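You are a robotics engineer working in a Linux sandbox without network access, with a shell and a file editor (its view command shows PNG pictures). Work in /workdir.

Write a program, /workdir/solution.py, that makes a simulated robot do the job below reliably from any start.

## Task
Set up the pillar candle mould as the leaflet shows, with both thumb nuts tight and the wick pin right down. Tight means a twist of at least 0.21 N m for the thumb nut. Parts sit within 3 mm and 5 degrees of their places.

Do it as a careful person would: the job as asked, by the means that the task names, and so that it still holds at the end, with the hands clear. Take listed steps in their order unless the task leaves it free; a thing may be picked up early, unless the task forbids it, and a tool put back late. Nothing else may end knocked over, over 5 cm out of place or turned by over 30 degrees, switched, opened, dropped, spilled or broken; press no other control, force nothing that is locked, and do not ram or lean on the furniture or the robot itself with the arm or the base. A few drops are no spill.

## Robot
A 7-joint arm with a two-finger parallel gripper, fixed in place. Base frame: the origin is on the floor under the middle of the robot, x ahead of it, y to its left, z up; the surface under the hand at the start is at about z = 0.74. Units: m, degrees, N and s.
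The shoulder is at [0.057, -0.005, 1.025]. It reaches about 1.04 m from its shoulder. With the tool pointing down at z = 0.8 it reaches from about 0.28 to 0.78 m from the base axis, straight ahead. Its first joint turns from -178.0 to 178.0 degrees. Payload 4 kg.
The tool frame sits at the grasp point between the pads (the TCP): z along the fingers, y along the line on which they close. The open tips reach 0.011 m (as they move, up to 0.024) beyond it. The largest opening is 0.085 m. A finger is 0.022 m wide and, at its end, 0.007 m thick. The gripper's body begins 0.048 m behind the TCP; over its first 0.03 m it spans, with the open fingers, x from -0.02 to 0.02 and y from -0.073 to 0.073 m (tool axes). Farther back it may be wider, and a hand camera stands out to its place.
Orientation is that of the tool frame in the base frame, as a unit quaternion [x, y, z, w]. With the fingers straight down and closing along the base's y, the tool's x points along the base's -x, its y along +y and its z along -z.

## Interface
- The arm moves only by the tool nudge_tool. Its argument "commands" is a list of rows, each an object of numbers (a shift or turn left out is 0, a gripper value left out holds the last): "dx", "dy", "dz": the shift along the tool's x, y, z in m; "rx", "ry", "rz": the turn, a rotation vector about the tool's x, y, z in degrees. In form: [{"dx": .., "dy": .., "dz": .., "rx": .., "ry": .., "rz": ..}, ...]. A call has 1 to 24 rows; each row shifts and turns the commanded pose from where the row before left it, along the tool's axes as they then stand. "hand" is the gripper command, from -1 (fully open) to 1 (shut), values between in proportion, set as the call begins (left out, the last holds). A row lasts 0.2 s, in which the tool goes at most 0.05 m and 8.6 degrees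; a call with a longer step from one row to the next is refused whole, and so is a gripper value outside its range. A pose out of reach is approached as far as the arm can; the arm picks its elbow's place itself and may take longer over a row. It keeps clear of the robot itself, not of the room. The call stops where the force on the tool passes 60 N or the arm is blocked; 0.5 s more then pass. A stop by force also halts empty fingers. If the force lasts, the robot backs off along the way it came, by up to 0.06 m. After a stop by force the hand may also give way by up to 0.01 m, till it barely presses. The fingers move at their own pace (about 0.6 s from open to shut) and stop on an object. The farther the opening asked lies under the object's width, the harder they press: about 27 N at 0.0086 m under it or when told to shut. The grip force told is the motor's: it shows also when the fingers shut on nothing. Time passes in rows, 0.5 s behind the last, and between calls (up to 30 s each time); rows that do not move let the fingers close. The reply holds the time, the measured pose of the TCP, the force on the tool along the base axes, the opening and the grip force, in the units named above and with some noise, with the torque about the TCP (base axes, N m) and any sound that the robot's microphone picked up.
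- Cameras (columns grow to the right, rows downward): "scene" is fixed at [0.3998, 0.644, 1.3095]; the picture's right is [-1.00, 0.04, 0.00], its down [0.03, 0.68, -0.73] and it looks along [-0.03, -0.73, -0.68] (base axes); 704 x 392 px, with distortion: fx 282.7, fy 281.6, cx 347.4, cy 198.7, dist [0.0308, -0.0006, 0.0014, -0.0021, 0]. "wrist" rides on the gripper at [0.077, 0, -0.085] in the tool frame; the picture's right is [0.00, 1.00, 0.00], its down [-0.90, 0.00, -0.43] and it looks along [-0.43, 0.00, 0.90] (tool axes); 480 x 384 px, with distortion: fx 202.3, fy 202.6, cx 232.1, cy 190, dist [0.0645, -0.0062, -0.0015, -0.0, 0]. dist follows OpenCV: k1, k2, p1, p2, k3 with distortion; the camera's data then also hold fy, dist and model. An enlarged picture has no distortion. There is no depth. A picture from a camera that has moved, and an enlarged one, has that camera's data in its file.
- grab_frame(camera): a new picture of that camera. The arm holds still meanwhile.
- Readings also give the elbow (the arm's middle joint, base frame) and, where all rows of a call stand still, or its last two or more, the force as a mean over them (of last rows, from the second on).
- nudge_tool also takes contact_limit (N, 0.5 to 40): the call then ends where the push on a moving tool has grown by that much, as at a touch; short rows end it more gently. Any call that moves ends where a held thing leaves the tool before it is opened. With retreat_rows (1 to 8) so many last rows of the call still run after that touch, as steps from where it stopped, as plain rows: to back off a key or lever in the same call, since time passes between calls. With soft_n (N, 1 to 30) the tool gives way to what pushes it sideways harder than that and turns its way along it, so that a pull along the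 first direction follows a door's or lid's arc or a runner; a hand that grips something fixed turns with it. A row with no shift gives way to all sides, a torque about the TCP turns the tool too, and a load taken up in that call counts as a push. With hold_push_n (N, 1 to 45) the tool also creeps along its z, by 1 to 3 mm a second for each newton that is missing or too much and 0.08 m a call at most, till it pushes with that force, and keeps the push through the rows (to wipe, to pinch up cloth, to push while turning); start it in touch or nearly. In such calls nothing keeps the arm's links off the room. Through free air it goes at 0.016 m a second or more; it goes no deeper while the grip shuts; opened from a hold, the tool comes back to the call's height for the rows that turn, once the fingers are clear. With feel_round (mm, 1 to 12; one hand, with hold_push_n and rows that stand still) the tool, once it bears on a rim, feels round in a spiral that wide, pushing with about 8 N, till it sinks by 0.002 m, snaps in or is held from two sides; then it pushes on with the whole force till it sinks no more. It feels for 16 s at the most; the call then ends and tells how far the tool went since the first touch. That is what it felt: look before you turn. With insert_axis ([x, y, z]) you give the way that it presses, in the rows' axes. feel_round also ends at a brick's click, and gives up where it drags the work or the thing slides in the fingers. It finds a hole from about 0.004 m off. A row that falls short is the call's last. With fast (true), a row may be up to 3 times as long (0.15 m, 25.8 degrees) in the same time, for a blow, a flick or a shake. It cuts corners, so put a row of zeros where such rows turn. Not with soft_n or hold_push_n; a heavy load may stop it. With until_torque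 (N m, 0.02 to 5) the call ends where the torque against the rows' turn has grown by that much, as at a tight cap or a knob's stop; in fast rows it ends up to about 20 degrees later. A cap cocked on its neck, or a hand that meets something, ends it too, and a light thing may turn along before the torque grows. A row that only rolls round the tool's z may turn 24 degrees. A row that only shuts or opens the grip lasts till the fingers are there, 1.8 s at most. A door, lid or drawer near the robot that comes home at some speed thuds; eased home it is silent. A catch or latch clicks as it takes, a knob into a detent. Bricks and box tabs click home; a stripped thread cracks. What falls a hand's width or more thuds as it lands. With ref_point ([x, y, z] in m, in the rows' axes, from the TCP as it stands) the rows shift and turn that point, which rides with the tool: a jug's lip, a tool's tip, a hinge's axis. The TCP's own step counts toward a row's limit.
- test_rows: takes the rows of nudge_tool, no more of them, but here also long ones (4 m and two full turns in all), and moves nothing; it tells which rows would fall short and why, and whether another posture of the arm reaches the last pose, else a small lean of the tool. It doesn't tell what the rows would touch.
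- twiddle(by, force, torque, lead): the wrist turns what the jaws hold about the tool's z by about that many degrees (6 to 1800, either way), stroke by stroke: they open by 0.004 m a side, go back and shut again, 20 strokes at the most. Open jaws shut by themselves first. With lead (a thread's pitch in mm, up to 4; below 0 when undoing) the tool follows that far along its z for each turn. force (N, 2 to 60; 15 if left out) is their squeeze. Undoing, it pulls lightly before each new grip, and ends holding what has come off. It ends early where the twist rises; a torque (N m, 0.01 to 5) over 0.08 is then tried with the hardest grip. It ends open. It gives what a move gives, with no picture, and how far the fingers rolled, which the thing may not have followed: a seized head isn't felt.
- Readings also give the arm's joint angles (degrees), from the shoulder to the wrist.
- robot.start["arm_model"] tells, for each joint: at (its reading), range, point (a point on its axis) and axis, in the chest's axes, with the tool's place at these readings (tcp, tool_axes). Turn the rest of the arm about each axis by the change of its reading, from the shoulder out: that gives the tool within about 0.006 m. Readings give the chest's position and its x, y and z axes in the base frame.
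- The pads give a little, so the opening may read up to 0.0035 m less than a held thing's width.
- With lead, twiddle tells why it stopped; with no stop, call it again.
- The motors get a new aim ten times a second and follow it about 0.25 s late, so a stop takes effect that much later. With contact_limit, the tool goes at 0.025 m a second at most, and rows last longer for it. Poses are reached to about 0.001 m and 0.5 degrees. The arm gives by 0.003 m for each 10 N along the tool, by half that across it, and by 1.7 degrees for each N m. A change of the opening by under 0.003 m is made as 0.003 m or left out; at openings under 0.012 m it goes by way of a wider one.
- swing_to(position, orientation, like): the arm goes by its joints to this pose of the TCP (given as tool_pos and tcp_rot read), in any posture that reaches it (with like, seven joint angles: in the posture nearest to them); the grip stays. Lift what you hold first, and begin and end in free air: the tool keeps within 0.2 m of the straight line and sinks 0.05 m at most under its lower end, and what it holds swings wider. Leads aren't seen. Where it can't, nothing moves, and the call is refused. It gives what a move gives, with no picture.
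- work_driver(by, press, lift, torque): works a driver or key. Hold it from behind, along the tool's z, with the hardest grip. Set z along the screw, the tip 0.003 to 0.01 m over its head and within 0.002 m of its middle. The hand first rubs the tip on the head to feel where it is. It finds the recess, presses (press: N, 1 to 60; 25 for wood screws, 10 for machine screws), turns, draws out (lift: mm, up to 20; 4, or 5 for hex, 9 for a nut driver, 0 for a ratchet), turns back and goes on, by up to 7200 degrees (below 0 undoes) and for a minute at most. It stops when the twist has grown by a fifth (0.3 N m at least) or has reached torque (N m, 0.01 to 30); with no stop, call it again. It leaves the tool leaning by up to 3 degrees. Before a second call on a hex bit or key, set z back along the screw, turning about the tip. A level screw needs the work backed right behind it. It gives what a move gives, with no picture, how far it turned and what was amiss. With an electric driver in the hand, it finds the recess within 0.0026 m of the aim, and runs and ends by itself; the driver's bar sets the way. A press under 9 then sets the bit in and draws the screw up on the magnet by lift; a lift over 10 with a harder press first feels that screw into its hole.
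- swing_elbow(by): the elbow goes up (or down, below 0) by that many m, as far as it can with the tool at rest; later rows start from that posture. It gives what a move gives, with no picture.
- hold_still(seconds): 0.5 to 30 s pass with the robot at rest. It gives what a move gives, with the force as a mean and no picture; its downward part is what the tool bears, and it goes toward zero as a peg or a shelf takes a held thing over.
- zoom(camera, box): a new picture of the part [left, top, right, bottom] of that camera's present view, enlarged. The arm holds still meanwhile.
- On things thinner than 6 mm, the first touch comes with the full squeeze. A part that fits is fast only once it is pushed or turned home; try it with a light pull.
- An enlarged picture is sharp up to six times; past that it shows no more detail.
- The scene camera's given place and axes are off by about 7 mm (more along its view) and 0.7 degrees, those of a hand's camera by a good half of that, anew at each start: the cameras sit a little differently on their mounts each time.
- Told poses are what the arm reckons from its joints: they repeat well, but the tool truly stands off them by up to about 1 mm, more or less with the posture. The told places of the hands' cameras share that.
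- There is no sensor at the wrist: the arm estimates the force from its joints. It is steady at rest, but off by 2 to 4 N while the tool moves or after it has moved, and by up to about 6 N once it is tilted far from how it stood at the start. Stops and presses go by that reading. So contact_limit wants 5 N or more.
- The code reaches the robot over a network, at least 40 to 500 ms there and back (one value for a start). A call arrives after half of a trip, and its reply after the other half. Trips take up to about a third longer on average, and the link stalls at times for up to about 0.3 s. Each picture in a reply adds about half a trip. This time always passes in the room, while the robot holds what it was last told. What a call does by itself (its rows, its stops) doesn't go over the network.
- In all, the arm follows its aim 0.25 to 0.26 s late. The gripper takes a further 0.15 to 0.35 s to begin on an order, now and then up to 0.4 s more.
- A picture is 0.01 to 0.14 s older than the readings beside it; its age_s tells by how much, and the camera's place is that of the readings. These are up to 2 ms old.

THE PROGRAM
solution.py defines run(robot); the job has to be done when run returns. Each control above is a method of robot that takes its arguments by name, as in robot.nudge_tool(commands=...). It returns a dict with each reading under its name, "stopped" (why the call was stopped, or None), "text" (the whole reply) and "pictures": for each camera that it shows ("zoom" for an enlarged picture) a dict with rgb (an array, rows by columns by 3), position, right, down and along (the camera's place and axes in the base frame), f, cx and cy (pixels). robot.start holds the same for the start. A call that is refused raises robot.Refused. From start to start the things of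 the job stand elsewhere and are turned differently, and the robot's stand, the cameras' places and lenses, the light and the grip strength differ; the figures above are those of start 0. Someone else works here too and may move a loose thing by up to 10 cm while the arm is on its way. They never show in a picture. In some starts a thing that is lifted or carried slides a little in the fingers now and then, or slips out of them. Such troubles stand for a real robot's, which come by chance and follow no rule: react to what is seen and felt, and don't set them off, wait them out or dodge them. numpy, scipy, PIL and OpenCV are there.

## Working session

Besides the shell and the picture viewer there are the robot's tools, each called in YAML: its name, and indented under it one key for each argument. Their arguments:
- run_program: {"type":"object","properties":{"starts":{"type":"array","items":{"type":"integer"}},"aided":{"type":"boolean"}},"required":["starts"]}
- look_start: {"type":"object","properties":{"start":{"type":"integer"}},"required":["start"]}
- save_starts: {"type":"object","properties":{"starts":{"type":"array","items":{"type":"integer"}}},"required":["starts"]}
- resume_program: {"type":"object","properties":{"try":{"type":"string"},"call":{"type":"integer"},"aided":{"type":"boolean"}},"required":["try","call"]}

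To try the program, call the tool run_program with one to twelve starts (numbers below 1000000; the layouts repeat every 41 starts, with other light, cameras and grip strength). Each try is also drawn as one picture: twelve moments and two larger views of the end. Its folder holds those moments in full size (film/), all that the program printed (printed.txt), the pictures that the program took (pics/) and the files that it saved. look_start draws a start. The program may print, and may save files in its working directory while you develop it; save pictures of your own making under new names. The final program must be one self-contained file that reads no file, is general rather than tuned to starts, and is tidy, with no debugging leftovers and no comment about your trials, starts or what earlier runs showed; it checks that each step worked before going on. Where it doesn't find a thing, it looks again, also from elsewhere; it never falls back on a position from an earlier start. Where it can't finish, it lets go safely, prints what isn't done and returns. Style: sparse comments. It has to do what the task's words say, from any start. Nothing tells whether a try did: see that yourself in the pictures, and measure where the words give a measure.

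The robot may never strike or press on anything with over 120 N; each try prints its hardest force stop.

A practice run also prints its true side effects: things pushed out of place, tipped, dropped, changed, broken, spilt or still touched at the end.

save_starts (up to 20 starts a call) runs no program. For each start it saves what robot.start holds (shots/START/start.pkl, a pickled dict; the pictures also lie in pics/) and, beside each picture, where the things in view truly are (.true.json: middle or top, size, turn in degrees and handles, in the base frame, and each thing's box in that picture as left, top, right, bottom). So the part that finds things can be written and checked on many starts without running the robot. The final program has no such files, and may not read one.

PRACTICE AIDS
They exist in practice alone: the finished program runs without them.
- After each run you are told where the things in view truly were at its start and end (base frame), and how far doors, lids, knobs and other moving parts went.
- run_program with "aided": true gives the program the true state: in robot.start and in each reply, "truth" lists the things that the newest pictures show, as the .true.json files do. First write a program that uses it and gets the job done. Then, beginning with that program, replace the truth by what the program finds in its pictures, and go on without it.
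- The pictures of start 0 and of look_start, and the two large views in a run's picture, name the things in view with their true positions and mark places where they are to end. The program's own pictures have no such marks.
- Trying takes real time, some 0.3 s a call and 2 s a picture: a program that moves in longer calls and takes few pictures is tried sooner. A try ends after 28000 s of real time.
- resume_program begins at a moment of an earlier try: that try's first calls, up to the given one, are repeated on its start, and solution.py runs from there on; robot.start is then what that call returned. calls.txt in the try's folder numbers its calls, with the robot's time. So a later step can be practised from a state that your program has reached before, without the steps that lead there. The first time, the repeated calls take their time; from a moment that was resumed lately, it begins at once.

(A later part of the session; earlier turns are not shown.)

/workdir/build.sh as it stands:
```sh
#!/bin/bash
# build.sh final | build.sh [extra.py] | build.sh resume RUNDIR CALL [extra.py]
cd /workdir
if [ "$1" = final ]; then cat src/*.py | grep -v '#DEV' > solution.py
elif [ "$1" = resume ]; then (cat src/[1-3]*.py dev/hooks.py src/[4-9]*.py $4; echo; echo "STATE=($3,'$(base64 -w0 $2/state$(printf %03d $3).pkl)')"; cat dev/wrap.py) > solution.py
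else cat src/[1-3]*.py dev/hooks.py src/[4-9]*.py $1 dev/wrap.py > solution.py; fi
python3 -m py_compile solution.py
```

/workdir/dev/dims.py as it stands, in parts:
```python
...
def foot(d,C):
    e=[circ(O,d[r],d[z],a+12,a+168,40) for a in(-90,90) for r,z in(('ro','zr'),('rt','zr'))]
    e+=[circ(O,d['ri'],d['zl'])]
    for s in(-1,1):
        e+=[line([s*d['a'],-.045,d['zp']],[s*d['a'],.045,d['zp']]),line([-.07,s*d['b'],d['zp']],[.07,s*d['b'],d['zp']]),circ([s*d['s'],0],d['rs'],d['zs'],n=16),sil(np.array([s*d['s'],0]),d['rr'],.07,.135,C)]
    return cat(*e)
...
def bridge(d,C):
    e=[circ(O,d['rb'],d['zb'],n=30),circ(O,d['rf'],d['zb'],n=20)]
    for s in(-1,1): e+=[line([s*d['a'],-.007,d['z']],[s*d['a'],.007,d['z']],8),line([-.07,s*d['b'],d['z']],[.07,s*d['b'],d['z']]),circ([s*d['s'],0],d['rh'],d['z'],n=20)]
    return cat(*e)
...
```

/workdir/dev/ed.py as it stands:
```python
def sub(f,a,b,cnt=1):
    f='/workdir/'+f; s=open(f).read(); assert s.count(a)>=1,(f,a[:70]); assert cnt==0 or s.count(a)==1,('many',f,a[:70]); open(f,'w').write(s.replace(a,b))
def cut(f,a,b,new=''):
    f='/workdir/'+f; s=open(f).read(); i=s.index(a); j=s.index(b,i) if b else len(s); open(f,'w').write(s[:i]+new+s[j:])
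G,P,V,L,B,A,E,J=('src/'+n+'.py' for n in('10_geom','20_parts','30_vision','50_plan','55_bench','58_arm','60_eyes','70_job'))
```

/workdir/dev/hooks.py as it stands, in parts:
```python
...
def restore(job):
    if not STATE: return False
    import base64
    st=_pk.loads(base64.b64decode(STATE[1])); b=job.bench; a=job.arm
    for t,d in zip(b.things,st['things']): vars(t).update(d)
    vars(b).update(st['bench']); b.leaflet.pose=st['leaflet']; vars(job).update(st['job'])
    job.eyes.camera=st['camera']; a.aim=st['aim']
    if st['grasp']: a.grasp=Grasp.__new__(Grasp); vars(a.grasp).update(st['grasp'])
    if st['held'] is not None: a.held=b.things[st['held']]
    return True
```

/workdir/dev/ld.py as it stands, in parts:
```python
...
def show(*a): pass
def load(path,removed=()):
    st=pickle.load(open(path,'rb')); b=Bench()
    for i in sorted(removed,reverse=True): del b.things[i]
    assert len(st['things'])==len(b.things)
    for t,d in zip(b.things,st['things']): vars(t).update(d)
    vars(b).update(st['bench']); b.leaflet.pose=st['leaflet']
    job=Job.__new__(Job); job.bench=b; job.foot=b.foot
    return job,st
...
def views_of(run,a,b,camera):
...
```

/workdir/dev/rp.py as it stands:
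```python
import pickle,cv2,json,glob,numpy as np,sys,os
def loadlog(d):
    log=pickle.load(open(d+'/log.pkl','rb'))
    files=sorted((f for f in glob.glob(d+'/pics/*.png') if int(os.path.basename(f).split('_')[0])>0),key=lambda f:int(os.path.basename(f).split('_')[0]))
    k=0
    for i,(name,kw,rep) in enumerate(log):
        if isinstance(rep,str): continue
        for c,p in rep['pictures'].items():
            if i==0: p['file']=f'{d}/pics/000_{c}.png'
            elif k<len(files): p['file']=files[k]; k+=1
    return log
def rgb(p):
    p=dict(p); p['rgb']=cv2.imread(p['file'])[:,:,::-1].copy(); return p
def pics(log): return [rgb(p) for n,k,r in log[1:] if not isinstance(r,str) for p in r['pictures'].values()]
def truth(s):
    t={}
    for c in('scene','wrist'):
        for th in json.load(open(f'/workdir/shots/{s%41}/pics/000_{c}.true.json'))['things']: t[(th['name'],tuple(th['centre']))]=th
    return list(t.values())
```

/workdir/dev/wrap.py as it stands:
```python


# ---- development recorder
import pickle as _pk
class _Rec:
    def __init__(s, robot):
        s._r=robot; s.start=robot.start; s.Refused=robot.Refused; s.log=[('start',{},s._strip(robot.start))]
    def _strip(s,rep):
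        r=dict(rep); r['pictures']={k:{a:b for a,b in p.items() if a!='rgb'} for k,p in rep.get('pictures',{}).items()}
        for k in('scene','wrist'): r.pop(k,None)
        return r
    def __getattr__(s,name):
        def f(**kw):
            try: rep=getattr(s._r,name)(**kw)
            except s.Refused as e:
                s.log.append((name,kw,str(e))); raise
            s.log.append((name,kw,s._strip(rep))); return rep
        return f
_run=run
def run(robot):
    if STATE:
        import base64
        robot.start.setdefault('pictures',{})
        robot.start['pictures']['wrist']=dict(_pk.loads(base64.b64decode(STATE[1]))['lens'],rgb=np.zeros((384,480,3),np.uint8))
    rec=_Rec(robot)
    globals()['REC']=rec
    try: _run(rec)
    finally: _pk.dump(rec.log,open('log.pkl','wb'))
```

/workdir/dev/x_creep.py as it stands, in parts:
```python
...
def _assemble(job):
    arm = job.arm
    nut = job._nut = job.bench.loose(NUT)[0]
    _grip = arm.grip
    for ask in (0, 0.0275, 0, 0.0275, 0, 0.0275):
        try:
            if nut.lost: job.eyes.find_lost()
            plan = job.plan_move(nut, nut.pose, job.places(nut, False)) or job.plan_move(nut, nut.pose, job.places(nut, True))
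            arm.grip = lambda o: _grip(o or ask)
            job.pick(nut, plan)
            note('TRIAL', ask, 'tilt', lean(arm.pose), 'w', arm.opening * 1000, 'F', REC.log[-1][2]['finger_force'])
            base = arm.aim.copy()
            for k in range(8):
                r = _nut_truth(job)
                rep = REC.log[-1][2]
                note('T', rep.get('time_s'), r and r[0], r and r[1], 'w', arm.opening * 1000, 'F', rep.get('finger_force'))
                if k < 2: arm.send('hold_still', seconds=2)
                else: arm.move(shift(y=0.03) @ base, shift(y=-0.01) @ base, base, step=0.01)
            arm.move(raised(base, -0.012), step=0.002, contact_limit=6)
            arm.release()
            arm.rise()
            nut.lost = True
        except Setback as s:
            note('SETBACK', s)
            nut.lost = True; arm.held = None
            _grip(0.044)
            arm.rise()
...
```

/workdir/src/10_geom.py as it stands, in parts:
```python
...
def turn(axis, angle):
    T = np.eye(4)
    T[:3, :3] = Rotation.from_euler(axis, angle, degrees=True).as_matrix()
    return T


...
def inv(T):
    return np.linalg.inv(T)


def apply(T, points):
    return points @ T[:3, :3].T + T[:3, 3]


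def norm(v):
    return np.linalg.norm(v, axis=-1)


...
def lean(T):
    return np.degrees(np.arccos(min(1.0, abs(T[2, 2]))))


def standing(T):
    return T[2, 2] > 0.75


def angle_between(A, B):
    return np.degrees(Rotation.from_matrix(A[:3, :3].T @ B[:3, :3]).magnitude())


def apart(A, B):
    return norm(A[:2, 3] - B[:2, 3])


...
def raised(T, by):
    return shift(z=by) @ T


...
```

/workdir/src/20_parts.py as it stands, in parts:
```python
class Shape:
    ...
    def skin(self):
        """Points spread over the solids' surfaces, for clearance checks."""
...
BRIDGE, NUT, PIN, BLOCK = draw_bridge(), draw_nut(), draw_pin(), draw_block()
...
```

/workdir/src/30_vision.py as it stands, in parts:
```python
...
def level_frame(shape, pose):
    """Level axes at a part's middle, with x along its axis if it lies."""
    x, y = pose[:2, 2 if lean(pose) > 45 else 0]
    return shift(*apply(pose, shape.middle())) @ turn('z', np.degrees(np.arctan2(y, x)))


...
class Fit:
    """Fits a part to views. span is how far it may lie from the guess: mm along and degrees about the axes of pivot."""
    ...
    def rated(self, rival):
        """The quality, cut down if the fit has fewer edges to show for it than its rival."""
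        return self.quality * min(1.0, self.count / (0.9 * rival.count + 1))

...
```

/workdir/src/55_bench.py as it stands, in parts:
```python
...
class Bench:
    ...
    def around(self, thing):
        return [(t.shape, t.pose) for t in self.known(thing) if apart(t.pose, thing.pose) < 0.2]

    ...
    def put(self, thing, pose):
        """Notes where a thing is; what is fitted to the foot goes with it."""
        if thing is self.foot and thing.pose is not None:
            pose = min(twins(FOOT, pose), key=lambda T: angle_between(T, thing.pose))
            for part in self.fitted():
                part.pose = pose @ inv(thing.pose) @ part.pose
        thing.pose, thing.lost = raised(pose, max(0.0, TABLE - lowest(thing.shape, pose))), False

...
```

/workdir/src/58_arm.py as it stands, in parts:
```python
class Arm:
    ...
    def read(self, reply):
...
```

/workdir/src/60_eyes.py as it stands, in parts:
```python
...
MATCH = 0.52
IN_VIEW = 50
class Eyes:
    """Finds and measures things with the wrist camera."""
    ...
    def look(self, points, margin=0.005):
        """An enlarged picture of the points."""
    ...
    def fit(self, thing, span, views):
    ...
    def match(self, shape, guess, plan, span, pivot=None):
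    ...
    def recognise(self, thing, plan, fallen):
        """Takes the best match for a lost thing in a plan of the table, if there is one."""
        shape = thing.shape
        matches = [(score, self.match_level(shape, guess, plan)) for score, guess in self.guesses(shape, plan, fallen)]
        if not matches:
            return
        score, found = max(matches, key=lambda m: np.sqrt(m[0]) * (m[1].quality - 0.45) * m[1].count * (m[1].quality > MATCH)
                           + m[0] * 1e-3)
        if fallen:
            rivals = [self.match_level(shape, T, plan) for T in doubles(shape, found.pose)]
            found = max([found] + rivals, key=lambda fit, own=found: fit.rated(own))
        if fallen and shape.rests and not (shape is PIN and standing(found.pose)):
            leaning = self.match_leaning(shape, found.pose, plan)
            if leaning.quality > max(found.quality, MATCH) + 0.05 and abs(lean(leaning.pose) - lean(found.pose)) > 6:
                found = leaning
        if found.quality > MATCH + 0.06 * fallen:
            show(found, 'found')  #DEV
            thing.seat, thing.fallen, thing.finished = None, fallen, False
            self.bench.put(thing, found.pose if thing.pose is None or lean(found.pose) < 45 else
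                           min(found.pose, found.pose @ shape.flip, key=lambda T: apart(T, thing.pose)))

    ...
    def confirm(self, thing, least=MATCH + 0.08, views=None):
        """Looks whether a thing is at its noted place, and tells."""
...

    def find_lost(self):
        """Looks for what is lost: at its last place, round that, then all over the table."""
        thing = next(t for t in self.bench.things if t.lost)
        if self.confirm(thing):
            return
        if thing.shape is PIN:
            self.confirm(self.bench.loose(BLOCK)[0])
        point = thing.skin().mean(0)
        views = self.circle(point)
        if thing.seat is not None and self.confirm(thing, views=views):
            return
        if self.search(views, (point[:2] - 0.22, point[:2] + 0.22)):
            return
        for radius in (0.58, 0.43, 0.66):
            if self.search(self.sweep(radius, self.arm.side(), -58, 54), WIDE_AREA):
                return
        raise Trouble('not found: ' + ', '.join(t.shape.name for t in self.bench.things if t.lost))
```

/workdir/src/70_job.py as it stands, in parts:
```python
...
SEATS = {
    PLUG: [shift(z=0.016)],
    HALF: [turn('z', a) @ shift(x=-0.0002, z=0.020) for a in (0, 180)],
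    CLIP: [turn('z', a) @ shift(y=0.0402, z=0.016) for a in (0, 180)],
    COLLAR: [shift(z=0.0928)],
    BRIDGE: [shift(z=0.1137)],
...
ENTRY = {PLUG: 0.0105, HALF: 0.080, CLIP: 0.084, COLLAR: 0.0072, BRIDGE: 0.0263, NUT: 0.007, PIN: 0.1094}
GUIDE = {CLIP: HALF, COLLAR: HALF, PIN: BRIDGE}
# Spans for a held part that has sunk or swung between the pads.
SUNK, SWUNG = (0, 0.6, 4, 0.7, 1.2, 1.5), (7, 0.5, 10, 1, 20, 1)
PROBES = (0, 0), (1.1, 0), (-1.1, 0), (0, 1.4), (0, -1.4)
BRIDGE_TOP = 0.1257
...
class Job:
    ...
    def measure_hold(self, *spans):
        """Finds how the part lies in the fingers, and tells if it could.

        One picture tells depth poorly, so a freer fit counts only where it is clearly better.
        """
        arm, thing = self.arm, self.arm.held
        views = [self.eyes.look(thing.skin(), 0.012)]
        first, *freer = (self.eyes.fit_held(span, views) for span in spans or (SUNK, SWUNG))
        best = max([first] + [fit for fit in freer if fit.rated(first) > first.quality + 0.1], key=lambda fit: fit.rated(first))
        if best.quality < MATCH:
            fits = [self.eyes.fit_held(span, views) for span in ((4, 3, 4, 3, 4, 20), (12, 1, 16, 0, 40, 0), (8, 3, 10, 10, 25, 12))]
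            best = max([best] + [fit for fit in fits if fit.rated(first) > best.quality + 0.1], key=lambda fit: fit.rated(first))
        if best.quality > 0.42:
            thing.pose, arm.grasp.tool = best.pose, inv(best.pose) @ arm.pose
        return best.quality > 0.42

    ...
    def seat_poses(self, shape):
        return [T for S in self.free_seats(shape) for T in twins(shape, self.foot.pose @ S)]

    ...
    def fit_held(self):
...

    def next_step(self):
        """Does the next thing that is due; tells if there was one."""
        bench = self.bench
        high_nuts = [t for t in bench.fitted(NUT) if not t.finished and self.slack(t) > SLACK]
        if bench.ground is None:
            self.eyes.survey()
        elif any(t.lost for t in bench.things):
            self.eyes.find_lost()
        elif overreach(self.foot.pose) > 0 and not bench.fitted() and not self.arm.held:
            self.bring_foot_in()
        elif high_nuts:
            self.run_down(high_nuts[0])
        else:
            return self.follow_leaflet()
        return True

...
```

```bash
cd /workdir && cat > /tmp/e.py <<'EOF'
exec(open('/workdir/dev/ed.py').read())
sub(J,'''# Spans for a held part that has sunk or swung between the pads.
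SUNK, SWUNG = (0, 0.6, 4, 0.7, 1.2, 1.5), (7, 0.5, 10, 1, 20, 1)
''','''# Spans for a held part that has sunk or swung between the pads, and for the bridge spun on its round boss.
SUNK, SWUNG, SPUN = (0, 0.6, 4, 0.7, 1.2, 1.5), (7, 0.5, 10, 1, 20, 1), (1, 0.6, 4, 0.7, 1.2, 20)
''')
sub(J,'''        first, *freer = (self.eyes.fit_held(span, views) for span in spans or (SUNK, SWUNG))
''','''        spans = spans or [SUNK, SWUNG] + [SPUN] * (thing.shape is BRIDGE)
        first, *freer = (self.eyes.fit_held(span, views) for span in spans)
''')
sub(J,'''    def next_step(self):''','''    def recover(self, thing):
        """Finds a lost thing; one that was lost over a free seat may have dropped into it, or part of the way."""
        seats = self.seat_poses(thing.shape) if thing.shape in SEATS and thing.seat is None else []
        goal = next((T for T in seats if apart(T, thing.pose) < 0.015 and angle_between(T, thing.pose) < 20), None)
        way = [] if goal is None else [raised(goal, h) for h in np.arange(0, ENTRY[thing.shape], 0.008)]
        self.eyes.find_lost(thing, way)
        if way and norm(thing.pose[:3, 3] - goal[:3, 3]) < 0.004 and standing(thing.pose) and lean(thing.pose) < 4:
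            thing.seat = inv(self.foot.pose) @ goal

    def next_step(self):''')
sub(J,'''            self.eyes.find_lost()
''','''            self.recover(next(t for t in bench.things if t.lost))
''')
sub(E,'''    def find_lost(self):
        """Looks for what is lost: at its last place, round that, then all over the table."""
        thing = next(t for t in self.bench.things if t.lost)
        if self.confirm(thing):
            return
''','''    def pick_out(self, thing, poses):
        """Takes the likeliest of some poses near a lost thing's last place, if it is seen there; tells if it is."""
        shape, span = thing.shape, (3, 3, 4, 3, 3, 4 if thing.shape.period else 0)
        views = [self.look(np.vstack([apply(T, shape.skin()) for T in poses]))]
        fits = [Fit(shape, T, views, span, self.bench.around(thing), level_frame(shape, T)) for T in poses]
        fullest = max(fits, key=lambda fit: fit.count)
        best = max(fits, key=lambda fit: fit.rated(fullest))
        show(best, 'picked out')  #DEV
        if best.quality > MATCH + 0.08 and best.count >= IN_VIEW:
            self.bench.put(thing, best.pose)
        return not thing.lost

    def find_lost(self, thing, likely):
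        """Looks for a lost thing: at its last place and the likely ones, round there, then all over the table."""
        if self.confirm(thing) or likely and self.pick_out(thing, likely):
            return
''')
sub(E,'''        if found.quality > MATCH + 0.06 * fallen:
''','''        # Any two parallel lines look rather like the bridge.
        if found.quality > MATCH + fallen * (0.17 if shape is BRIDGE else 0.06):
''')
EOF
python3 /tmp/e.py; sed -i 's/job.eyes.find_lost()/job.recover(nut)/' dev/x_creep.py; cd dev; cat > t_ghost.py <<'EOF'
# pick_out on pictures of empty seats (before insertion) and filled ones (after)
from ld import *
import ld,warnings; warnings.simplefilter('ignore')
def one(run):
    out=[]
    d='/workdir/runs/'+run; notes=open(d+'/notes.txt').read().split('\n')
    states=sorted(int(f[-7:-4]) for f in glob.glob(d+'/state*.pkl'))
    log=loadlog(d)
    for l in notes:
        m=re.match(r'#(\d+) seated (\w+)',l)
        if not m: continue
        c=int(m[1]); s0=max(s for s in states if s<c); s1=min(s for s in states if s>=c)
        job,st=load(d+'/state%03d.pkl'%s1); j0,st0=load(d+'/state%03d.pkl'%s0)
        if st0['held'] is None: continue
        t=job.bench.things[st0['held']]
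        if t.seat is None: continue
        goal=job.foot.pose@t.seat; way=[raised(goal,h) for h in np.arange(0,ENTRY[t.shape],0.008)]
        e=Eyes.__new__(Eyes); e.bench=job.bench; got=[]; ld.show=lambda f,tag: got.append(f)
        line='%s %-7s'%(run,t.shape.name)
        prev=[int(re.match(r'#(\d+)',k)[1]) for k in notes if re.match(r'#(\d+) (seated|misfit)',k) and int(re.match(r'#(\d+)',k)[1])<s0]
        feet=[int(re.match(r'#(\d+)',k)[1]) for k in notes if re.match(r'#(\d+) o\d+ see foot',k) and int(re.match(r'#(\d+)',k)[1])<c]
        for tag,calls in (('filled',[c]),('empty',prev[-1:]+feet[-2:])):
            for k in calls:
                vs=views_of(d,k,k,st['camera'])
                if not vs: continue
                t.lost=True; t.pose=goal; e.look=lambda *a: vs[0]
                r=e.pick_out(t,way); f=got[-1]
                line+=' | %s q%.2f n%d dz%.1f %s'%(tag,f.quality,f.count,(f.pose[2,3]-goal[2,3])*1000,'YES' if r else '-')
        out.append(line)
    return '\n'.join(out)
if __name__=='__main__':
    import multiprocessing as mp
    cv2.setNumThreads(1)
    with mp.Pool(2) as P:
        for l in P.imap(one,sys.argv[1:]): print(l,flush=True)
EOF
time python3 t_ghost.py 036_start26 030_start44 031_start58 029_start55
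```

```text
036_start26 plug    | filled q0.84 n140 dz0.6 YES | empty q0.53 n135 dz9.9 -
036_start26 half    | filled q0.85 n182 dz0.6 YES | empty q0.35 n77 dz28.9 - | empty q0.23 n243 dz51.0 - | empty q0.26 n250 dz12.0 -
036_start26 half    | filled q0.73 n279 dz0.8 YES | empty q0.30 n218 dz18.9 - | empty q0.27 n219 dz18.9 - | empty q0.33 n268 dz61.5 -
036_start26 clip    | filled q0.81 n98 dz1.6 YES | empty q0.28 n64 dz38.5 - | empty q0.32 n90 dz47.1 - | empty q0.37 n111 dz34.7 -
036_start26 clip    | filled q0.78 n103 dz3.2 YES | empty q0.00 n0 dz0.0 - | empty q0.31 n57 dz22.7 - | empty q0.24 n118 dz57.3 -
036_start26 collar  | filled q0.94 n332 dz0.7 YES | empty q0.32 n103 dz-0.6 - | empty q0.38 n308 dz-5.7 - | empty q0.26 n324 dz-4.1 -
036_start26 bridge  | filled q0.78 n357 dz0.8 YES | empty q0.10 n203 dz0.3 - | empty q0.20 n304 dz20.6 - | empty q0.35 n299 dz24.9 -
036_start26 pin     | filled q0.83 n151 dz0.4 YES | empty q0.37 n144 dz-1.6 - | empty q0.38 n144 dz3.9 - | empty q0.42 n132 dz7.4 -
030_start44 plug    | filled q0.87 n140 dz0.2 YES | empty q0.54 n135 dz10.1 -
030_start44 half    | filled q0.71 n253 dz0.5 YES | empty q0.39 n83 dz23.5 - | empty q0.19 n247 dz50.1 - | empty q0.29 n262 dz61.3 -
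030_start44 half    | filled q0.92 n146 dz0.2 YES | empty q0.38 n144 dz5.4 - | empty q0.18 n218 dz42.6 - | empty q0.38 n186 dz7.3 -
030_start44 clip    | filled q0.83 n100 dz0.8 YES | empty q0.20 n82 dz31.7 - | empty q0.29 n111 dz54.0 - | empty q0.23 n121 dz65.7 -
030_start44 clip    | filled q0.86 n87 dz-0.0 YES | empty q0.00 n0 dz0.0 - | empty q0.30 n54 dz14.0 - | empty q0.46 n76 dz30.4 -
030_start44 collar  | filled q0.95 n331 dz0.8 YES | empty q0.47 n77 dz-0.6 - | empty q0.40 n320 dz-6.1 - | empty q0.24 n325 dz-4.1 -
030_start44 bridge  | filled q0.84 n314 dz-0.1 YES | empty q0.12 n142 dz18.5 - | empty q0.20 n299 dz23.3 - | empty q0.29 n249 dz26.3 -
030_start44 pin     | filled q0.86 n149 dz-0.8 YES | empty q0.31 n140 dz-2.4 - | empty q0.40 n142 dz4.1 - | empty q0.47 n132 dz7.0 -
031_start58 plug    | filled q0.84 n139 dz0.5 YES | empty q0.58 n135 dz8.7 -
031_start58 half    | filled q0.73 n225 dz-1.5 YES | empty q0.36 n78 dz18.4 - | empty q0.22 n227 dz56.5 - | empty q0.41 n207 dz8.2 -
031_start58 half    | filled q0.80 n241 dz-0.3 YES | empty q0.34 n139 dz-0.3 - | empty q0.24 n172 dz54.3 - | empty q0.35 n241 dz15.0 -
031_start58 clip    | filled q0.78 n88 dz0.1 YES | empty q0.35 n74 dz23.1 - | empty q0.29 n85 dz31.2 - | empty q0.31 n101 dz30.4 -
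031_start58 clip    | filled q0.88 n94 dz0.4 YES | empty q0.00 n0 dz0.0 - | empty q0.38 n61 dz29.9 - | empty q0.19 n54 dz23.9 -
031_start58 collar  | filled q0.94 n332 dz-0.1 YES | empty q0.26 n73 dz-1.0 - | empty q0.32 n329 dz-4.5 - | empty q0.24 n327 dz-5.2 -
031_start58 bridge  | filled q0.85 n288 dz-1.1 YES | empty q0.08 n197 dz1.0 - | empty q0.16 n312 dz17.7 - | empty q0.48 n197 dz33.0 -
031_start58 nut     | filled q0.77 n171 dz0.3 YES | empty q0.27 n122 dz-0.7 - | empty q0.14 n74 dz1.1 - | empty q0.25 n166 dz1.1 -
031_start58 pin     | filled q0.82 n138 dz-1.0 YES | empty q0.00 n0 dz0.0 - | empty q0.30 n142 dz-2.6 - | empty q0.42 n130 dz-1.6 -
029_start55 plug    | filled q0.81 n140 dz-0.4 YES | empty q0.56 n135 dz9.5 -
029_start55 half    | filled q0.81 n177 dz-0.1 YES | empty q0.32 n74 dz27.6 - | empty q0.20 n253 dz52.2 - | empty q0.24 n241 dz25.3 -
029_start55 half    | filled q0.71 n226 dz-0.4 YES | empty q0.28 n228 dz13.0 - | empty q0.25 n232 dz30.2 - | empty q0.32 n277 dz48.2 -
029_start55 clip    | filled q0.81 n97 dz1.0 YES | empty q0.22 n68 dz38.2 - | empty q0.21 n90 dz54.5 - | empty q0.31 n112 dz40.5 -
029_start55 clip    | filled q0.74 n105 dz0.9 YES | empty q0.00 n0 dz0.0 - | empty q0.28 n58 dz14.0 - | empty q0.26 n123 dz38.1 -
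029_start55 collar  | filled q0.91 n333 dz0.0 YES | empty q0.29 n99 dz-0.8 - | empty q0.38 n308 dz-6.6 - | empty q0.23 n322 dz-4.3 -
029_start55 bridge  | filled q0.78 n281 dz-0.5 YES | empty q0.09 n152 dz12.7 - | empty q0.15 n286 dz26.4 - | empty q0.38 n221 dz27.6 -
029_start55 nut     | filled q0.85 n178 dz0.1 YES | empty q0.21 n136 dz-2.3 - | empty q0.09 n36 dz1.7 - | empty q0.20 n178 dz-2.9 -
029_start55 pin     | filled q0.81 n145 dz-0.9 YES | empty q0.00 n0 dz0.0 - | empty q0.28 n132 dz1.3 - | empty q0.45 n132 dz7.1 -
real	1m16.368s
user	2m24.821s
sys	0m1.809s
```

```bash
cd /workdir && sed -i 's/if best.quality > MATCH + 0.08 and best.count >= IN_VIEW:/if best.quality > MATCH + 0.13 and best.count >= IN_VIEW:/' src/60_eyes.py && sed -i "s/job.eyes.camera=st\['camera'\]; a.aim=st\['aim'\]/job.eyes.camera=st['camera']; a.aim=a.aim if st['aim'] is None else st['aim']/" dev/hooks.py && cd dev && python3 - <<'EOF'
from ld import *
st=pickle.load(open('/workdir/runs/036_start26/state219.pkl','rb')); st['aim']=None
pickle.dump(st,open('/workdir/runs/035_start26/state219.pkl','wb'))
i=st['held']; st['held']=None; t=st['things'][i]; t['lost']=True
t['pose']=raised(st['things'][0]['pose']@SEATS[BRIDGE][0],0.030)@turn('y',4)
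pickle.dump(st,open('/workdir/runs/035_start26/state246.pkl','wb'))
EOF
cd .. && cat dev/x_stop.py && (cat dev/x_stop.py; echo "STOP = lambda j: bool(j.bench.fitted(NUT))") > /tmp/xs.py && ./build.sh resume runs/035_start26 246 /tmp/xs.py
```

```text
_ns = Job.next_step
def _ns2(self):
    if STOP(self): raise Trouble('dev stop')
    return _ns(self)
Job.next_step = _ns2
```

resume_program:
  try: "035_start26"
  call: 246

```text
start 26: the program ran to its end; ended at 636 s after 28 calls; force stops 0; side effects: none; picture: runs/037_start26/film.png
truly, at the start (base frame, m): mould foot middle [0.467, 0.27, 0.81], turned -87.0 degrees; mould plug middle [0.622, 0.365, 0.751], turned -89.0 degrees; mould half middle [0.477, 0.461, 0.78], turned 103.0 degrees; mould clip middle [0.5, 0.065, 0.77], turned -104.0 degrees; mould half middle [0.62, 0.268, 0.78], turned 124.0 degrees; mould clip middle [0.627, 0.157, 0.77], turned -95.0 degrees; pouring collar middle [0.306, 0.277, 0.75], turned 124.0 degrees; mould bridge middle [0.373, 0.275, 0.751], turned -91.0 degrees; wick pin middle [0.43, -0.014, 0.81], turned -126.0 degrees; thumb nut middle [0.357, 0.108, 0.748], turned -136.0 degrees; thumb nut middle [0.485, 0.125, 0.748], turned 179.0 degrees; pin block middle [0.429, -0.015, 0.76], turned -126.0 degrees
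truly, at the end (base frame, m): mould foot middle [0.466, 0.268, 0.81], turned -89.0 degrees; mould plug middle [0.466, 0.268, 0.767], turned 33.0 degrees; mould half middle [0.466, 0.254, 0.8], turned -89.0 degrees; mould clip middle [0.425, 0.267, 0.786], turned 91.0 degrees; mould half middle [0.466, 0.282, 0.8], turned 91.0 degrees; mould clip middle [0.506, 0.269, 0.786], turned -88.0 degrees; pouring collar middle [0.466, 0.268, 0.843], turned 157.0 degrees; mould bridge middle [0.466, 0.268, 0.865], turned 91.0 degrees; wick pin middle [0.43, -0.014, 0.81], turned -126.0 degrees; thumb nut middle [0.357, 0.108, 0.748], turned -136.0 degrees; thumb nut middle [0.467, 0.208, 0.875], turned -68.0 degrees; pin block middle [0.429, -0.015, 0.76], turned -126.0 degrees; leaflet middle [0.801, 0.172, 0.873], turned -87.0 degrees
Traceback (most recent call last):
  File "solution.py", line 2016, in run
    job.assemble()
    ~~~~~~~~~~~~^^
  File "solution.py", line 1979, in assemble
    if not self.next_step():
           ~~~~~~~~~~~~~~^^
  File "solution.py", line 2026, in _ns2
    if STOP(self): raise Trouble('dev stop')
                   ^^^^^^^^^^^^^^^^^^^^^^^^^
<run_path>.Trouble: dev stop
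Stopped: dev stop. Not done: nut, nut, pin.
```

```bash
cd /workdir; cut -c1-150 runs/037_start26/notes.txt | head -40; (cat dev/x_stop.py; echo "STOP = lambda j: bool(j.bench.fitted(BRIDGE))") > /tmp/xs.py && ./build.sh resume runs/035_start26 219 /tmp/xs.py
```

```text
#246 == checkpoint
#248 o1 see bridge q0.40 n400 d <-5.5 1.1 0.0|0.0 0.0 -1.4> 
#248 o2 freer bridge q0.36 n400 d <-5.3 1.2 -0.1|0.0 0.0 -1.6> 
#249 o3 picked out bridge q0.82 n381 d <-1.1 1.1 -7.3|-0.1 0.1 -1.6> 
#249 == checkpoint
#249 plan nut 0
#252 o4 see nut q0.87 n170 d <0.3 0.9 0.0|0.0 0.0 0.0> 
#254 o5 see nut q0.80 n176 d <0.0 0.2 0.0|0.0 0.0 0.0> 
#256 down [-0.5 0.3 0.3]mm [-0.3 -0.6 -0.9]
#257 grip 0.0295 [-0.4 -0.3 -0.7]
#258 o6 held nut q0.87 n137 d <0.2 -0.6 0.0|0.0 0.0 -0.0> 
#259 == checkpoint
#261 o7 held nut q0.89 n137 d <-0.0 0.0 -0.0|-0.0 -0.0 0.0> 
#261 o8 held nut q0.91 n137 d <0.2 0.0 -0.3|-0.0 0.2 0.0> 
#262 o9 see foot q0.88 n173 d <-0.3 1.8 0.0|0.0 0.0 -1.6> 
#264 o10 held nut q0.87 n137 d <0.0 0.0 0.0|-0.1 0.0 0.0> 
#264 o11 held nut q0.88 n137 d <0.2 0.0 -0.2|-0.1 0.3 0.0> 
#266 stopped stopped in row 7: the force on the tool changed by as much a [-0.4 -0.6 1.6]
#266 in 0 0 7 [-0.7 0.3 0.7]mm [-0.4 -0.6 1.6]
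#268 o12 see nut q0.74 n179 d <-0.7 0.4 0.0|0.0 0.0 0.0> 
#268 twiddle {'by': 1800} None 1e+03 6 slack 4.52 [0.3 -0.2 30.0]mm
#270 o13 see nut q0.78 n179 d <-0.0 0.1 0.0|0.0 0.0 0.0> 
#270 twiddle {'by': np.float64(1102.4000000000324)} None 720 5 slack 2.04 [0.2 0.4 30.6]mm
#272 o14 see nut q0.81 n178 d <-0.0 -0.7 -0.2|0.0 0.0 0.0> 
#272 twiddle {'by': np.float64(382.4000000000324)} None 382 4 slack 0.552 [-0.6 0.4 31.0]mm
#272 == checkpoint
```

resume_program:
  try: "035_start26"
  call: 219

```text
start 26: the program ran to its end; ended at 407 s after 11 calls; force stops 0; side effects: none; picture: runs/038_start26/film.png
truly, at the start (base frame, m): mould foot middle [0.467, 0.27, 0.81], turned -87.0 degrees; mould plug middle [0.622, 0.365, 0.751], turned -89.0 degrees; mould half middle [0.477, 0.461, 0.78], turned 103.0 degrees; mould clip middle [0.5, 0.065, 0.77], turned -104.0 degrees; mould half middle [0.62, 0.268, 0.78], turned 124.0 degrees; mould clip middle [0.627, 0.157, 0.77], turned -95.0 degrees; pouring collar middle [0.306, 0.277, 0.75], turned 124.0 degrees; mould bridge middle [0.373, 0.275, 0.751], turned -91.0 degrees; wick pin middle [0.43, -0.014, 0.81], turned -126.0 degrees; thumb nut middle [0.357, 0.108, 0.748], turned -136.0 degrees; thumb nut middle [0.485, 0.125, 0.748], turned 179.0 degrees; pin block middle [0.429, -0.015, 0.76], turned -126.0 degrees
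truly, at the end (base frame, m): mould foot middle [0.467, 0.27, 0.81], turned -87.0 degrees; mould plug middle [0.467, 0.27, 0.767], turned 34.0 degrees; mould half middle [0.467, 0.256, 0.8], turned -88.0 degrees; mould clip middle [0.426, 0.268, 0.786], turned 93.0 degrees; mould half middle [0.466, 0.284, 0.8], turned 93.0 degrees; mould clip middle [0.507, 0.272, 0.786], turned -86.0 degrees; pouring collar middle [0.467, 0.27, 0.843], turned 158.0 degrees; mould bridge middle [0.467, 0.27, 0.865], turned 92.0 degrees; wick pin middle [0.43, -0.014, 0.81], turned -126.0 degrees; thumb nut middle [0.357, 0.108, 0.748], turned -136.0 degrees; thumb nut middle [0.485, 0.125, 0.748], turned 179.0 degrees; pin block middle [0.429, -0.015, 0.76], turned -126.0 degrees; leaflet middle [0.801, 0.172, 0.873], turned -87.0 degrees
Traceback (most recent call last):
  File "solution.py", line 2016, in run
    job.assemble()
    ~~~~~~~~~~~~^^
  File "solution.py", line 1979, in assemble
    if not self.next_step():
           ~~~~~~~~~~~~~~^^
  File "solution.py", line 2026, in _ns2
    if STOP(self): raise Trouble('dev stop')
                   ^^^^^^^^^^^^^^^^^^^^^^^^^
<run_path>.Trouble: dev stop
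Stopped: dev stop. Not done: nut, nut, pin.
```

```bash
cd /workdir; cut -c1-150 runs/038_start26/notes.txt | head -40
```

```text
#219 == checkpoint
#221 o1 held bridge q0.33 n288 d <0.0 0.0 0.1|-0.1 0.1 0.7> 
#221 o2 held bridge q0.59 n295 d <-4.7 -0.1 4.6|-1.6 10.8 2.5> 
#221 o3 held bridge q0.74 n304 d <-0.2 0.0 0.5|-0.4 -0.2 6.8> 
#222 o4 see foot q0.83 n308 d <0.4 0.9 0.0|0.0 0.0 -0.1> 
#224 o5 held bridge q0.75 n302 d <0.0 -0.0 0.2|-0.1 -0.1 -0.1> 
#224 o6 held bridge q0.78 n299 d <-2.1 0.2 1.2|0.6 5.6 -0.8> 
#224 o7 held bridge q0.71 n301 d <-0.1 0.0 0.1|-0.1 0.0 -0.1> 
#226 in 0 0 7 [-0.5 0.2 0.1]mm [-2.5 0.8 4.9]
#229 o8 see bridge q0.76 n362 d <-0.5 0.0 -0.0|0.0 0.0 -0.2> 
#229 seated bridge <-0.5 0.0 0.0|0.0 0.0 -0.2>
#229 == checkpoint
```

```bash
cd /workdir && rm -rf bak/src_l && cp -r src bak/src_l && ./build.sh
```

```text
(no output)
```

run_program:
  starts: [61,62,63,65,66,68,83,90]

```text
start 61: the program ran to its end; ended at 999 s after 397 calls; force stops 0; side effects: none; picture: runs/039_start61/film.png
truly, at the start (base frame, m): mould foot middle [0.466, 0.288, 0.81], turned -89.0 degrees; mould plug middle [0.391, 0.048, 0.751], turned -84.0 degrees; mould half middle [0.32, 0.378, 0.78], turned 70.0 degrees; mould clip middle [0.536, 0.057, 0.77], turned -108.0 degrees; mould half middle [0.597, 0.294, 0.78], turned 118.0 degrees; mould clip middle [0.473, 0.003, 0.77], turned -107.0 degrees; pouring collar middle [0.687, 0.417, 0.75], turned 76.0 degrees; mould bridge middle [0.375, 0.203, 0.751], turned -89.0 degrees; wick pin middle [0.536, -0.062, 0.81], turned -109.0 degrees; thumb nut middle [0.327, -0.018, 0.748], turned 69.0 degrees; thumb nut middle [0.584, 0.067, 0.748], turned -70.0 degrees; pin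 block middle [0.536, -0.064, 0.76], turned -109.0 degrees; leaflet middle [0.771, 0.115, 0.873], turned -95.0 degrees
truly, at the end (base frame, m): mould foot middle [0.466, 0.288, 0.81], turned -89.0 degrees; mould plug middle [0.466, 0.288, 0.767], turned 49.0 degrees; mould half middle [0.466, 0.274, 0.8], turned -90.0 degrees; mould clip middle [0.505, 0.287, 0.786], turned -89.0 degrees; mould half middle [0.465, 0.302, 0.8], turned 90.0 degrees; mould clip middle [0.425, 0.288, 0.786], turned 91.0 degrees; pouring collar middle [0.466, 0.288, 0.843], turned -163.0 degrees; mould bridge middle [0.466, 0.288, 0.865], turned -89.0 degrees; wick pin middle [0.466, 0.288, 0.831], turned -59.0 degrees; thumb nut middle [0.464, 0.348, 0.874], turned 102.0 degrees; thumb nut middle [0.467, 0.228, 0.875], turned 102.0 degrees; leaflet middle [0.771, 0.115, 0.873], turned -95.0 degrees; pin block middle [0.536, -0.064, 0.76], turned -109.0 degrees
Trying again: the plug is not where it was.
Trying again: the bridge slipped out of the fingers.
Trying again: the nut slipped out of the fingers.
The mould is set up.

start 62: the program ran to its end; ended at 906 s after 456 calls; force stops 0; side effects: pm nut0 on the floor; picture: runs/039_start62/film.png
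truly, at the start (base frame, m): mould foot middle [0.651, 0.057, 0.81], turned -1.0 degrees; mould plug middle [0.584, 0.199, 0.751], turned -172.0 degrees; mould half middle [0.701, 0.181, 0.78], turned 125.0 degrees; mould clip middle [0.518, -0.033, 0.77], turned -101.0 degrees; mould half middle [0.426, 0.014, 0.78], turned -145.0 degrees; mould clip middle [0.758, -0.107, 0.77], turned -51.0 degrees; pouring collar middle [0.618, 0.279, 0.75], turned 100.0 degrees; mould bridge middle [0.49, 0.168, 0.751], turned -83.0 degrees; wick pin middle [0.599, -0.252, 0.81], turned -92.0 degrees; thumb nut middle [0.495, 0.016, 0.748], turned 110.0 degrees; thumb nut middle [0.534, -0.085, 0.748], turned -147.0 degrees
truly, at the end (base frame, m): mould foot middle [0.651, 0.057, 0.81], turned -1.0 degrees; wick pin middle [0.599, -0.252, 0.81], turned -92.0 degrees; brown wax layer middle [0.7, -0.5, 0.748], turned -90.0 degrees; pin block middle [0.6, -0.253, 0.76], turned -92.0 degrees
Trying again: the half slipped out of the fingers.
Trying again: the clip does not go into its seat.
Trying again: the collar is not where it was.
Trying again: the nut slipped out of the fingers.
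Traceback (most recent call last):
  File "solution.py", line 2016, in run
    job.assemble()
    ~~~~~~~~~~~~^^
  File "solution.py", line 1979, in assemble
    if not self.next_step():
           ~~~~~~~~~~~~~~^^
  File "solution.py", line 1946, in next_step
    self.recover(next(t for t in bench.things if t.lost))
    ~~~~~~~~~~~~^^^^^^^^^^^^^^^^^^^^^^^^^^^^^^^^^^^^^^^^^
  File "solution.py", line 1935, in recover
    self.eyes.find_lost(thing, way)
    ~~~~~~~~~~~~~~~~~~~^^^^^^^^^^^^
  File "solution.py", line 1503, in find_lost
    raise Trouble('not found: ' + ', '.join(t.shape.name for t in self.bench.things if t.lost))
<run_path>.Trouble: not found: nut
Stopped: not found: nut. Not done: nut, nut, pin.

start 63: the program ran to its end; ended at 826 s after 311 calls; force stops 0; side effects: none; picture: runs/039_start63/film.png
truly, at the start (base frame, m): mould foot middle [0.595, 0.165, 0.81], turned -83.0 degrees; mould plug middle [0.734, 0.263, 0.751], turned 26.0 degrees; mould half middle [0.493, 0.29, 0.78], turned 82.0 degrees; mould clip middle [0.621, 0.001, 0.77], turned -109.0 degrees; mould half middle [0.725, 0.14, 0.78], turned 126.0 degrees; mould clip middle [0.536, -0.013, 0.77], turned -85.0 degrees; pouring collar middle [0.697, 0.38, 0.75], turned -24.0 degrees; mould bridge middle [0.428, 0.175, 0.751], turned -84.0 degrees; wick pin middle [0.733, -0.092, 0.81], turned -120.0 degrees; thumb nut middle [0.465, 0.036, 0.748], turned 134.0 degrees; thumb nut middle [0.728, 0.055, 0.748], turned 28.0 degrees; pin block middle [0.733, -0.093, 0.76], turned -120.0 degrees; brown wax layer middle [0.7, -0.4, 0.748], turned -90.0 degrees; cream wax layer middle [0.785, -0.4, 0.746], turned -90.0 degrees
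truly, at the end (base frame, m): mould foot middle [0.595, 0.165, 0.81], turned -83.0 degrees; mould plug middle [0.596, 0.165, 0.767], turned 80.0 degrees; mould half middle [0.597, 0.151, 0.8], turned -83.0 degrees; mould clip middle [0.635, 0.171, 0.786], turned -83.0 degrees; mould half middle [0.593, 0.179, 0.8], turned 98.0 degrees; mould clip middle [0.554, 0.16, 0.786], turned 98.0 degrees; pouring collar middle [0.595, 0.165, 0.843], turned -79.0 degrees; mould bridge middle [0.596, 0.165, 0.865], turned -82.0 degrees; wick pin middle [0.596, 0.165, 0.831], turned 8.0 degrees; thumb nut middle [0.587, 0.224, 0.874], turned 161.0 degrees; thumb nut middle [0.603, 0.105, 0.875], turned -175.0 degrees; leaflet middle [0.909, 0.049, 0.873], turned -87.0 degrees; pin block middle [0.733, -0.093, 0.76], turned -120.0 degrees
The mould is set up.

start 65: the program ran to its end; ended at 876 s after 338 calls; force stops 0; side effects: none; picture: runs/039_start65/film.png
truly, at the start (base frame, m): mould foot middle [0.733, 0.035, 0.81], turned 166.0 degrees; mould plug middle [0.533, -0.191, 0.751], turned 106.0 degrees; mould half middle [0.745, 0.177, 0.78], turned 40.0 degrees; mould clip middle [0.777, -0.095, 0.77], turned -115.0 degrees; mould half middle [0.51, 0.238, 0.78], turned -164.0 degrees; mould clip middle [0.867, -0.045, 0.77], turned -110.0 degrees; pouring collar middle [0.632, 0.232, 0.75], turned -62.0 degrees; mould bridge middle [0.562, 0.048, 0.751], turned -87.0 degrees; wick pin middle [0.641, -0.107, 0.81], turned -110.0 degrees; thumb nut middle [0.509, 0.066, 0.748], turned -41.0 degrees; thumb nut middle [0.495, -0.022, 0.748], turned 66.0 degrees; pin block middle [0.641, -0.108, 0.76], turned -110.0 degrees
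truly, at the end (base frame, m): mould foot middle [0.696, 0.033, 0.81], turned 166.0 degrees; mould plug middle [0.696, 0.033, 0.767], turned 46.0 degrees; mould half middle [0.71, 0.03, 0.8], turned -14.0 degrees; mould clip middle [0.706, 0.072, 0.786], turned -14.0 degrees; mould half middle [0.683, 0.036, 0.8], turned 166.0 degrees; mould clip middle [0.687, -0.005, 0.786], turned 165.0 degrees; pouring collar middle [0.696, 0.034, 0.843], turned -16.0 degrees; mould bridge middle [0.697, 0.033, 0.865], turned -13.0 degrees; wick pin middle [0.696, 0.034, 0.831], turned 135.0 degrees; thumb nut middle [0.638, 0.047, 0.875], turned -95.0 degrees; thumb nut middle [0.754, 0.019, 0.874], turned -4.0 degrees; pin block middle [0.641, -0.108, 0.76], turned -110.0 degrees; leaflet middle [1.006, 0.08, 0.873], turned -91.0 degrees
The mould is set up.

start 66: the program ran to its end; ended at 808 s after 309 calls; force stops 0; side effects: none; picture: runs/039_start66/film.png
truly, at the start (base frame, m): mould foot middle [0.573, 0.251, 0.81], turned -83.0 degrees; mould plug middle [0.682, 0.28, 0.751], turned 104.0 degrees; mould half middle [0.39, 0.297, 0.78], turned -179.0 degrees; mould clip middle [0.726, 0.183, 0.77], turned -78.0 degrees; mould half middle [0.7, 0.454, 0.78], turned -173.0 degrees; mould clip middle [0.678, 0.168, 0.77], turned -121.0 degrees; pouring collar middle [0.546, 0.428, 0.75], turned 123.0 degrees; mould bridge middle [0.468, 0.238, 0.751], turned -89.0 degrees; wick pin middle [0.711, 0.089, 0.81], turned -85.0 degrees; thumb nut middle [0.522, 0.02, 0.748], turned 83.0 degrees; thumb nut middle [0.556, 0.105, 0.748], turned -154.0 degrees; pin block middle [0.711, 0.088, 0.76], turned -85.0 degrees
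truly, at the end (base frame, m): mould foot middle [0.573, 0.251, 0.81], turned -83.0 degrees; mould plug middle [0.573, 0.251, 0.767], turned 98.0 degrees; mould half middle [0.574, 0.238, 0.8], turned -82.0 degrees; mould clip middle [0.612, 0.258, 0.786], turned -82.0 degrees; mould half middle [0.571, 0.266, 0.8], turned 98.0 degrees; mould clip middle [0.533, 0.246, 0.786], turned 97.0 degrees; pouring collar middle [0.573, 0.252, 0.843], turned 161.0 degrees; mould bridge middle [0.573, 0.252, 0.865], turned -83.0 degrees; wick pin middle [0.573, 0.252, 0.831], turned -143.0 degrees; thumb nut middle [0.566, 0.311, 0.874], turned 121.0 degrees; thumb nut middle [0.581, 0.192, 0.875], turned -39.0 degrees; pin block middle [0.711, 0.088, 0.76], turned -85.0 degrees; leaflet middle [0.925, 0.178, 0.873], turned -107.0 degrees
The mould is set up.

start 68: the program ran to its end; ended at 616 s after 406 calls; force stops 0; side effects: none; picture: runs/039_start68/film.png
truly, at the start (base frame, m): mould foot middle [0.583, 0.154, 0.81], turned -6.0 degrees; mould plug middle [0.611, 0.352, 0.751], turned -82.0 degrees; mould half middle [0.723, 0.305, 0.78], turned -154.0 degrees; mould clip middle [0.704, 0.087, 0.77], turned -77.0 degrees; mould half middle [0.746, 0.163, 0.78], turned -15.0 degrees; mould clip middle [0.626, 0.044, 0.77], turned -129.0 degrees; pouring collar middle [0.537, 0.32, 0.75], turned -93.0 degrees; mould bridge middle [0.457, 0.174, 0.751], turned -79.0 degrees; wick pin middle [0.739, 0.014, 0.81], turned -91.0 degrees; thumb nut middle [0.412, 0.023, 0.748], turned 5.0 degrees; thumb nut middle [0.584, -0.002, 0.748], turned 69.0 degrees; pin block middle [0.74, 0.013, 0.76], turned -91.0 degrees
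truly, at the end (base frame, m): mould foot middle [0.583, 0.154, 0.81], turned -6.0 degrees; mould plug middle [0.584, 0.154, 0.767], turned -118.0 degrees; mould half middle [0.57, 0.154, 0.8], turned 179.0 degrees; mould clip middle [0.704, 0.087, 0.77], turned -77.0 degrees; mould half middle [0.526, 0.037, 0.78], turned 0.0 degrees; mould clip middle [0.626, 0.044, 0.77], turned -129.0 degrees; pouring collar middle [0.537, 0.32, 0.75], turned -93.0 degrees; mould bridge middle [0.457, 0.174, 0.751], turned -79.0 degrees; wick pin middle [0.739, 0.014, 0.81], turned -91.0 degrees; thumb nut middle [0.406, 0.027, 0.748], turned 6.0 degrees; thumb nut middle [0.584, -0.002, 0.748], turned 69.0 degrees; pin block middle [0.74, 0.013, 0.76], turned -91.0 degrees; leaflet middle [0.928, 0.097, 0.873], turned -98.0 degrees
Trying again: the plug slipped out of the fingers.
Trying again: the half does not go into its seat.
Trying again: the half does not go into its seat.
Trying again: the half slipped out of the fingers.
Trying again: the half slipped out of the fingers.
Trying again: the half does not go into its seat.
Trying again: the half does not go into its seat.
Trying again: the half does not go into its seat.
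Trying again: the half does not go into its seat.
Traceback (most recent call last):
  File "solution.py", line 2016, in run
    job.assemble()
    ~~~~~~~~~~~~^^
  File "solution.py", line 1985, in assemble
    raise Trouble(setback) from None
<run_path>.Trouble: the half does not go into its seat
Stopped: the half does not go into its seat. Not done: collar, nut, nut, pin, clip, clip, bridge, half, half.

start 83: the program ran to its end; ended at 838 s after 332 calls; force stops 0; side effects: none; picture: runs/039_start83/film.png
truly, at the start (base frame, m): mould foot middle [0.546, 0.119, 0.81], turned -13.0 degrees; mould plug middle [0.385, 0.36, 0.751], turned 35.0 degrees; mould half middle [0.5, 0.274, 0.78], turned 106.0 degrees; mould clip middle [0.532, 0.006, 0.77], turned -97.0 degrees; mould half middle [0.495, 0.359, 0.78], turned -69.0 degrees; mould clip middle [0.589, -0.076, 0.77], turned -72.0 degrees; pouring collar middle [0.358, 0.15, 0.75], turned 85.0 degrees; mould bridge middle [0.424, 0.155, 0.751], turned -94.0 degrees; wick pin middle [0.682, -0.127, 0.81], turned -104.0 degrees; thumb nut middle [0.341, -0.016, 0.748], turned 27.0 degrees; thumb nut middle [0.539, -0.047, 0.748], turned -132.0 degrees; leaflet middle [0.811, 0.162, 0.873], turned -94.0 degrees
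truly, at the end (base frame, m): mould foot middle [0.546, 0.12, 0.81], turned -13.0 degrees; mould plug middle [0.547, 0.12, 0.767], turned -36.0 degrees; mould half middle [0.532, 0.123, 0.8], turned 167.0 degrees; mould clip middle [0.537, 0.08, 0.786], turned 166.0 degrees; mould half middle [0.56, 0.117, 0.8], turned -14.0 degrees; mould clip middle [0.556, 0.159, 0.786], turned -13.0 degrees; pouring collar middle [0.546, 0.12, 0.843], turned -107.0 degrees; mould bridge middle [0.546, 0.12, 0.865], turned 167.0 degrees; wick pin middle [0.546, 0.12, 0.831], turned -102.0 degrees; thumb nut middle [0.488, 0.133, 0.874], turned -86.0 degrees; thumb nut middle [0.605, 0.106, 0.874], turned 151.0 degrees; leaflet middle [0.811, 0.162, 0.873], turned -94.0 degrees; pin block middle [0.682, -0.129, 0.76], turned -104.0 degrees
The mould is set up.

start 90: the program ran to its end; ended at 888 s after 329 calls; force stops 0; side effects: none; picture: runs/039_start90/film.png
truly, at the start (base frame, m): mould foot middle [0.731, 0.217, 0.81], turned -91.0 degrees; mould plug middle [0.542, -0.1, 0.751], turned -19.0 degrees; mould half middle [0.611, 0.276, 0.78], turned -105.0 degrees; mould clip middle [0.597, 0.027, 0.77], turned -121.0 degrees; mould half middle [0.711, 0.369, 0.78], turned -47.0 degrees; mould clip middle [0.574, -0.012, 0.77], turned -101.0 degrees; pouring collar middle [0.486, 0.304, 0.75], turned -143.0 degrees; mould bridge middle [0.557, 0.152, 0.751], turned -65.0 degrees; wick pin middle [0.68, -0.152, 0.81], turned -57.0 degrees; thumb nut middle [0.535, 0.035, 0.748], turned 53.0 degrees; thumb nut middle [0.739, 0.026, 0.748], turned -118.0 degrees
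truly, at the end (base frame, m): mould foot middle [0.699, 0.19, 0.81], turned -90.0 degrees; mould plug middle [0.7, 0.19, 0.767], turned -49.0 degrees; mould half middle [0.699, 0.203, 0.8], turned 90.0 degrees; mould clip middle [0.659, 0.189, 0.786], turned 89.0 degrees; mould half middle [0.699, 0.175, 0.8], turned -90.0 degrees; mould clip middle [0.739, 0.189, 0.786], turned -91.0 degrees; pouring collar middle [0.7, 0.189, 0.843], turned -174.0 degrees; mould bridge middle [0.699, 0.19, 0.865], turned 90.0 degrees; wick pin middle [0.7, 0.19, 0.831], turned -61.0 degrees; thumb nut middle [0.7, 0.25, 0.874], turned -41.0 degrees; thumb nut middle [0.699, 0.13, 0.875], turned 35.0 degrees; leaflet middle [0.936, 0.088, 0.873], turned -96.0 degrees; pin block middle [0.681, -0.153, 0.76], turned -57.0 degrees
The mould is set up.
```

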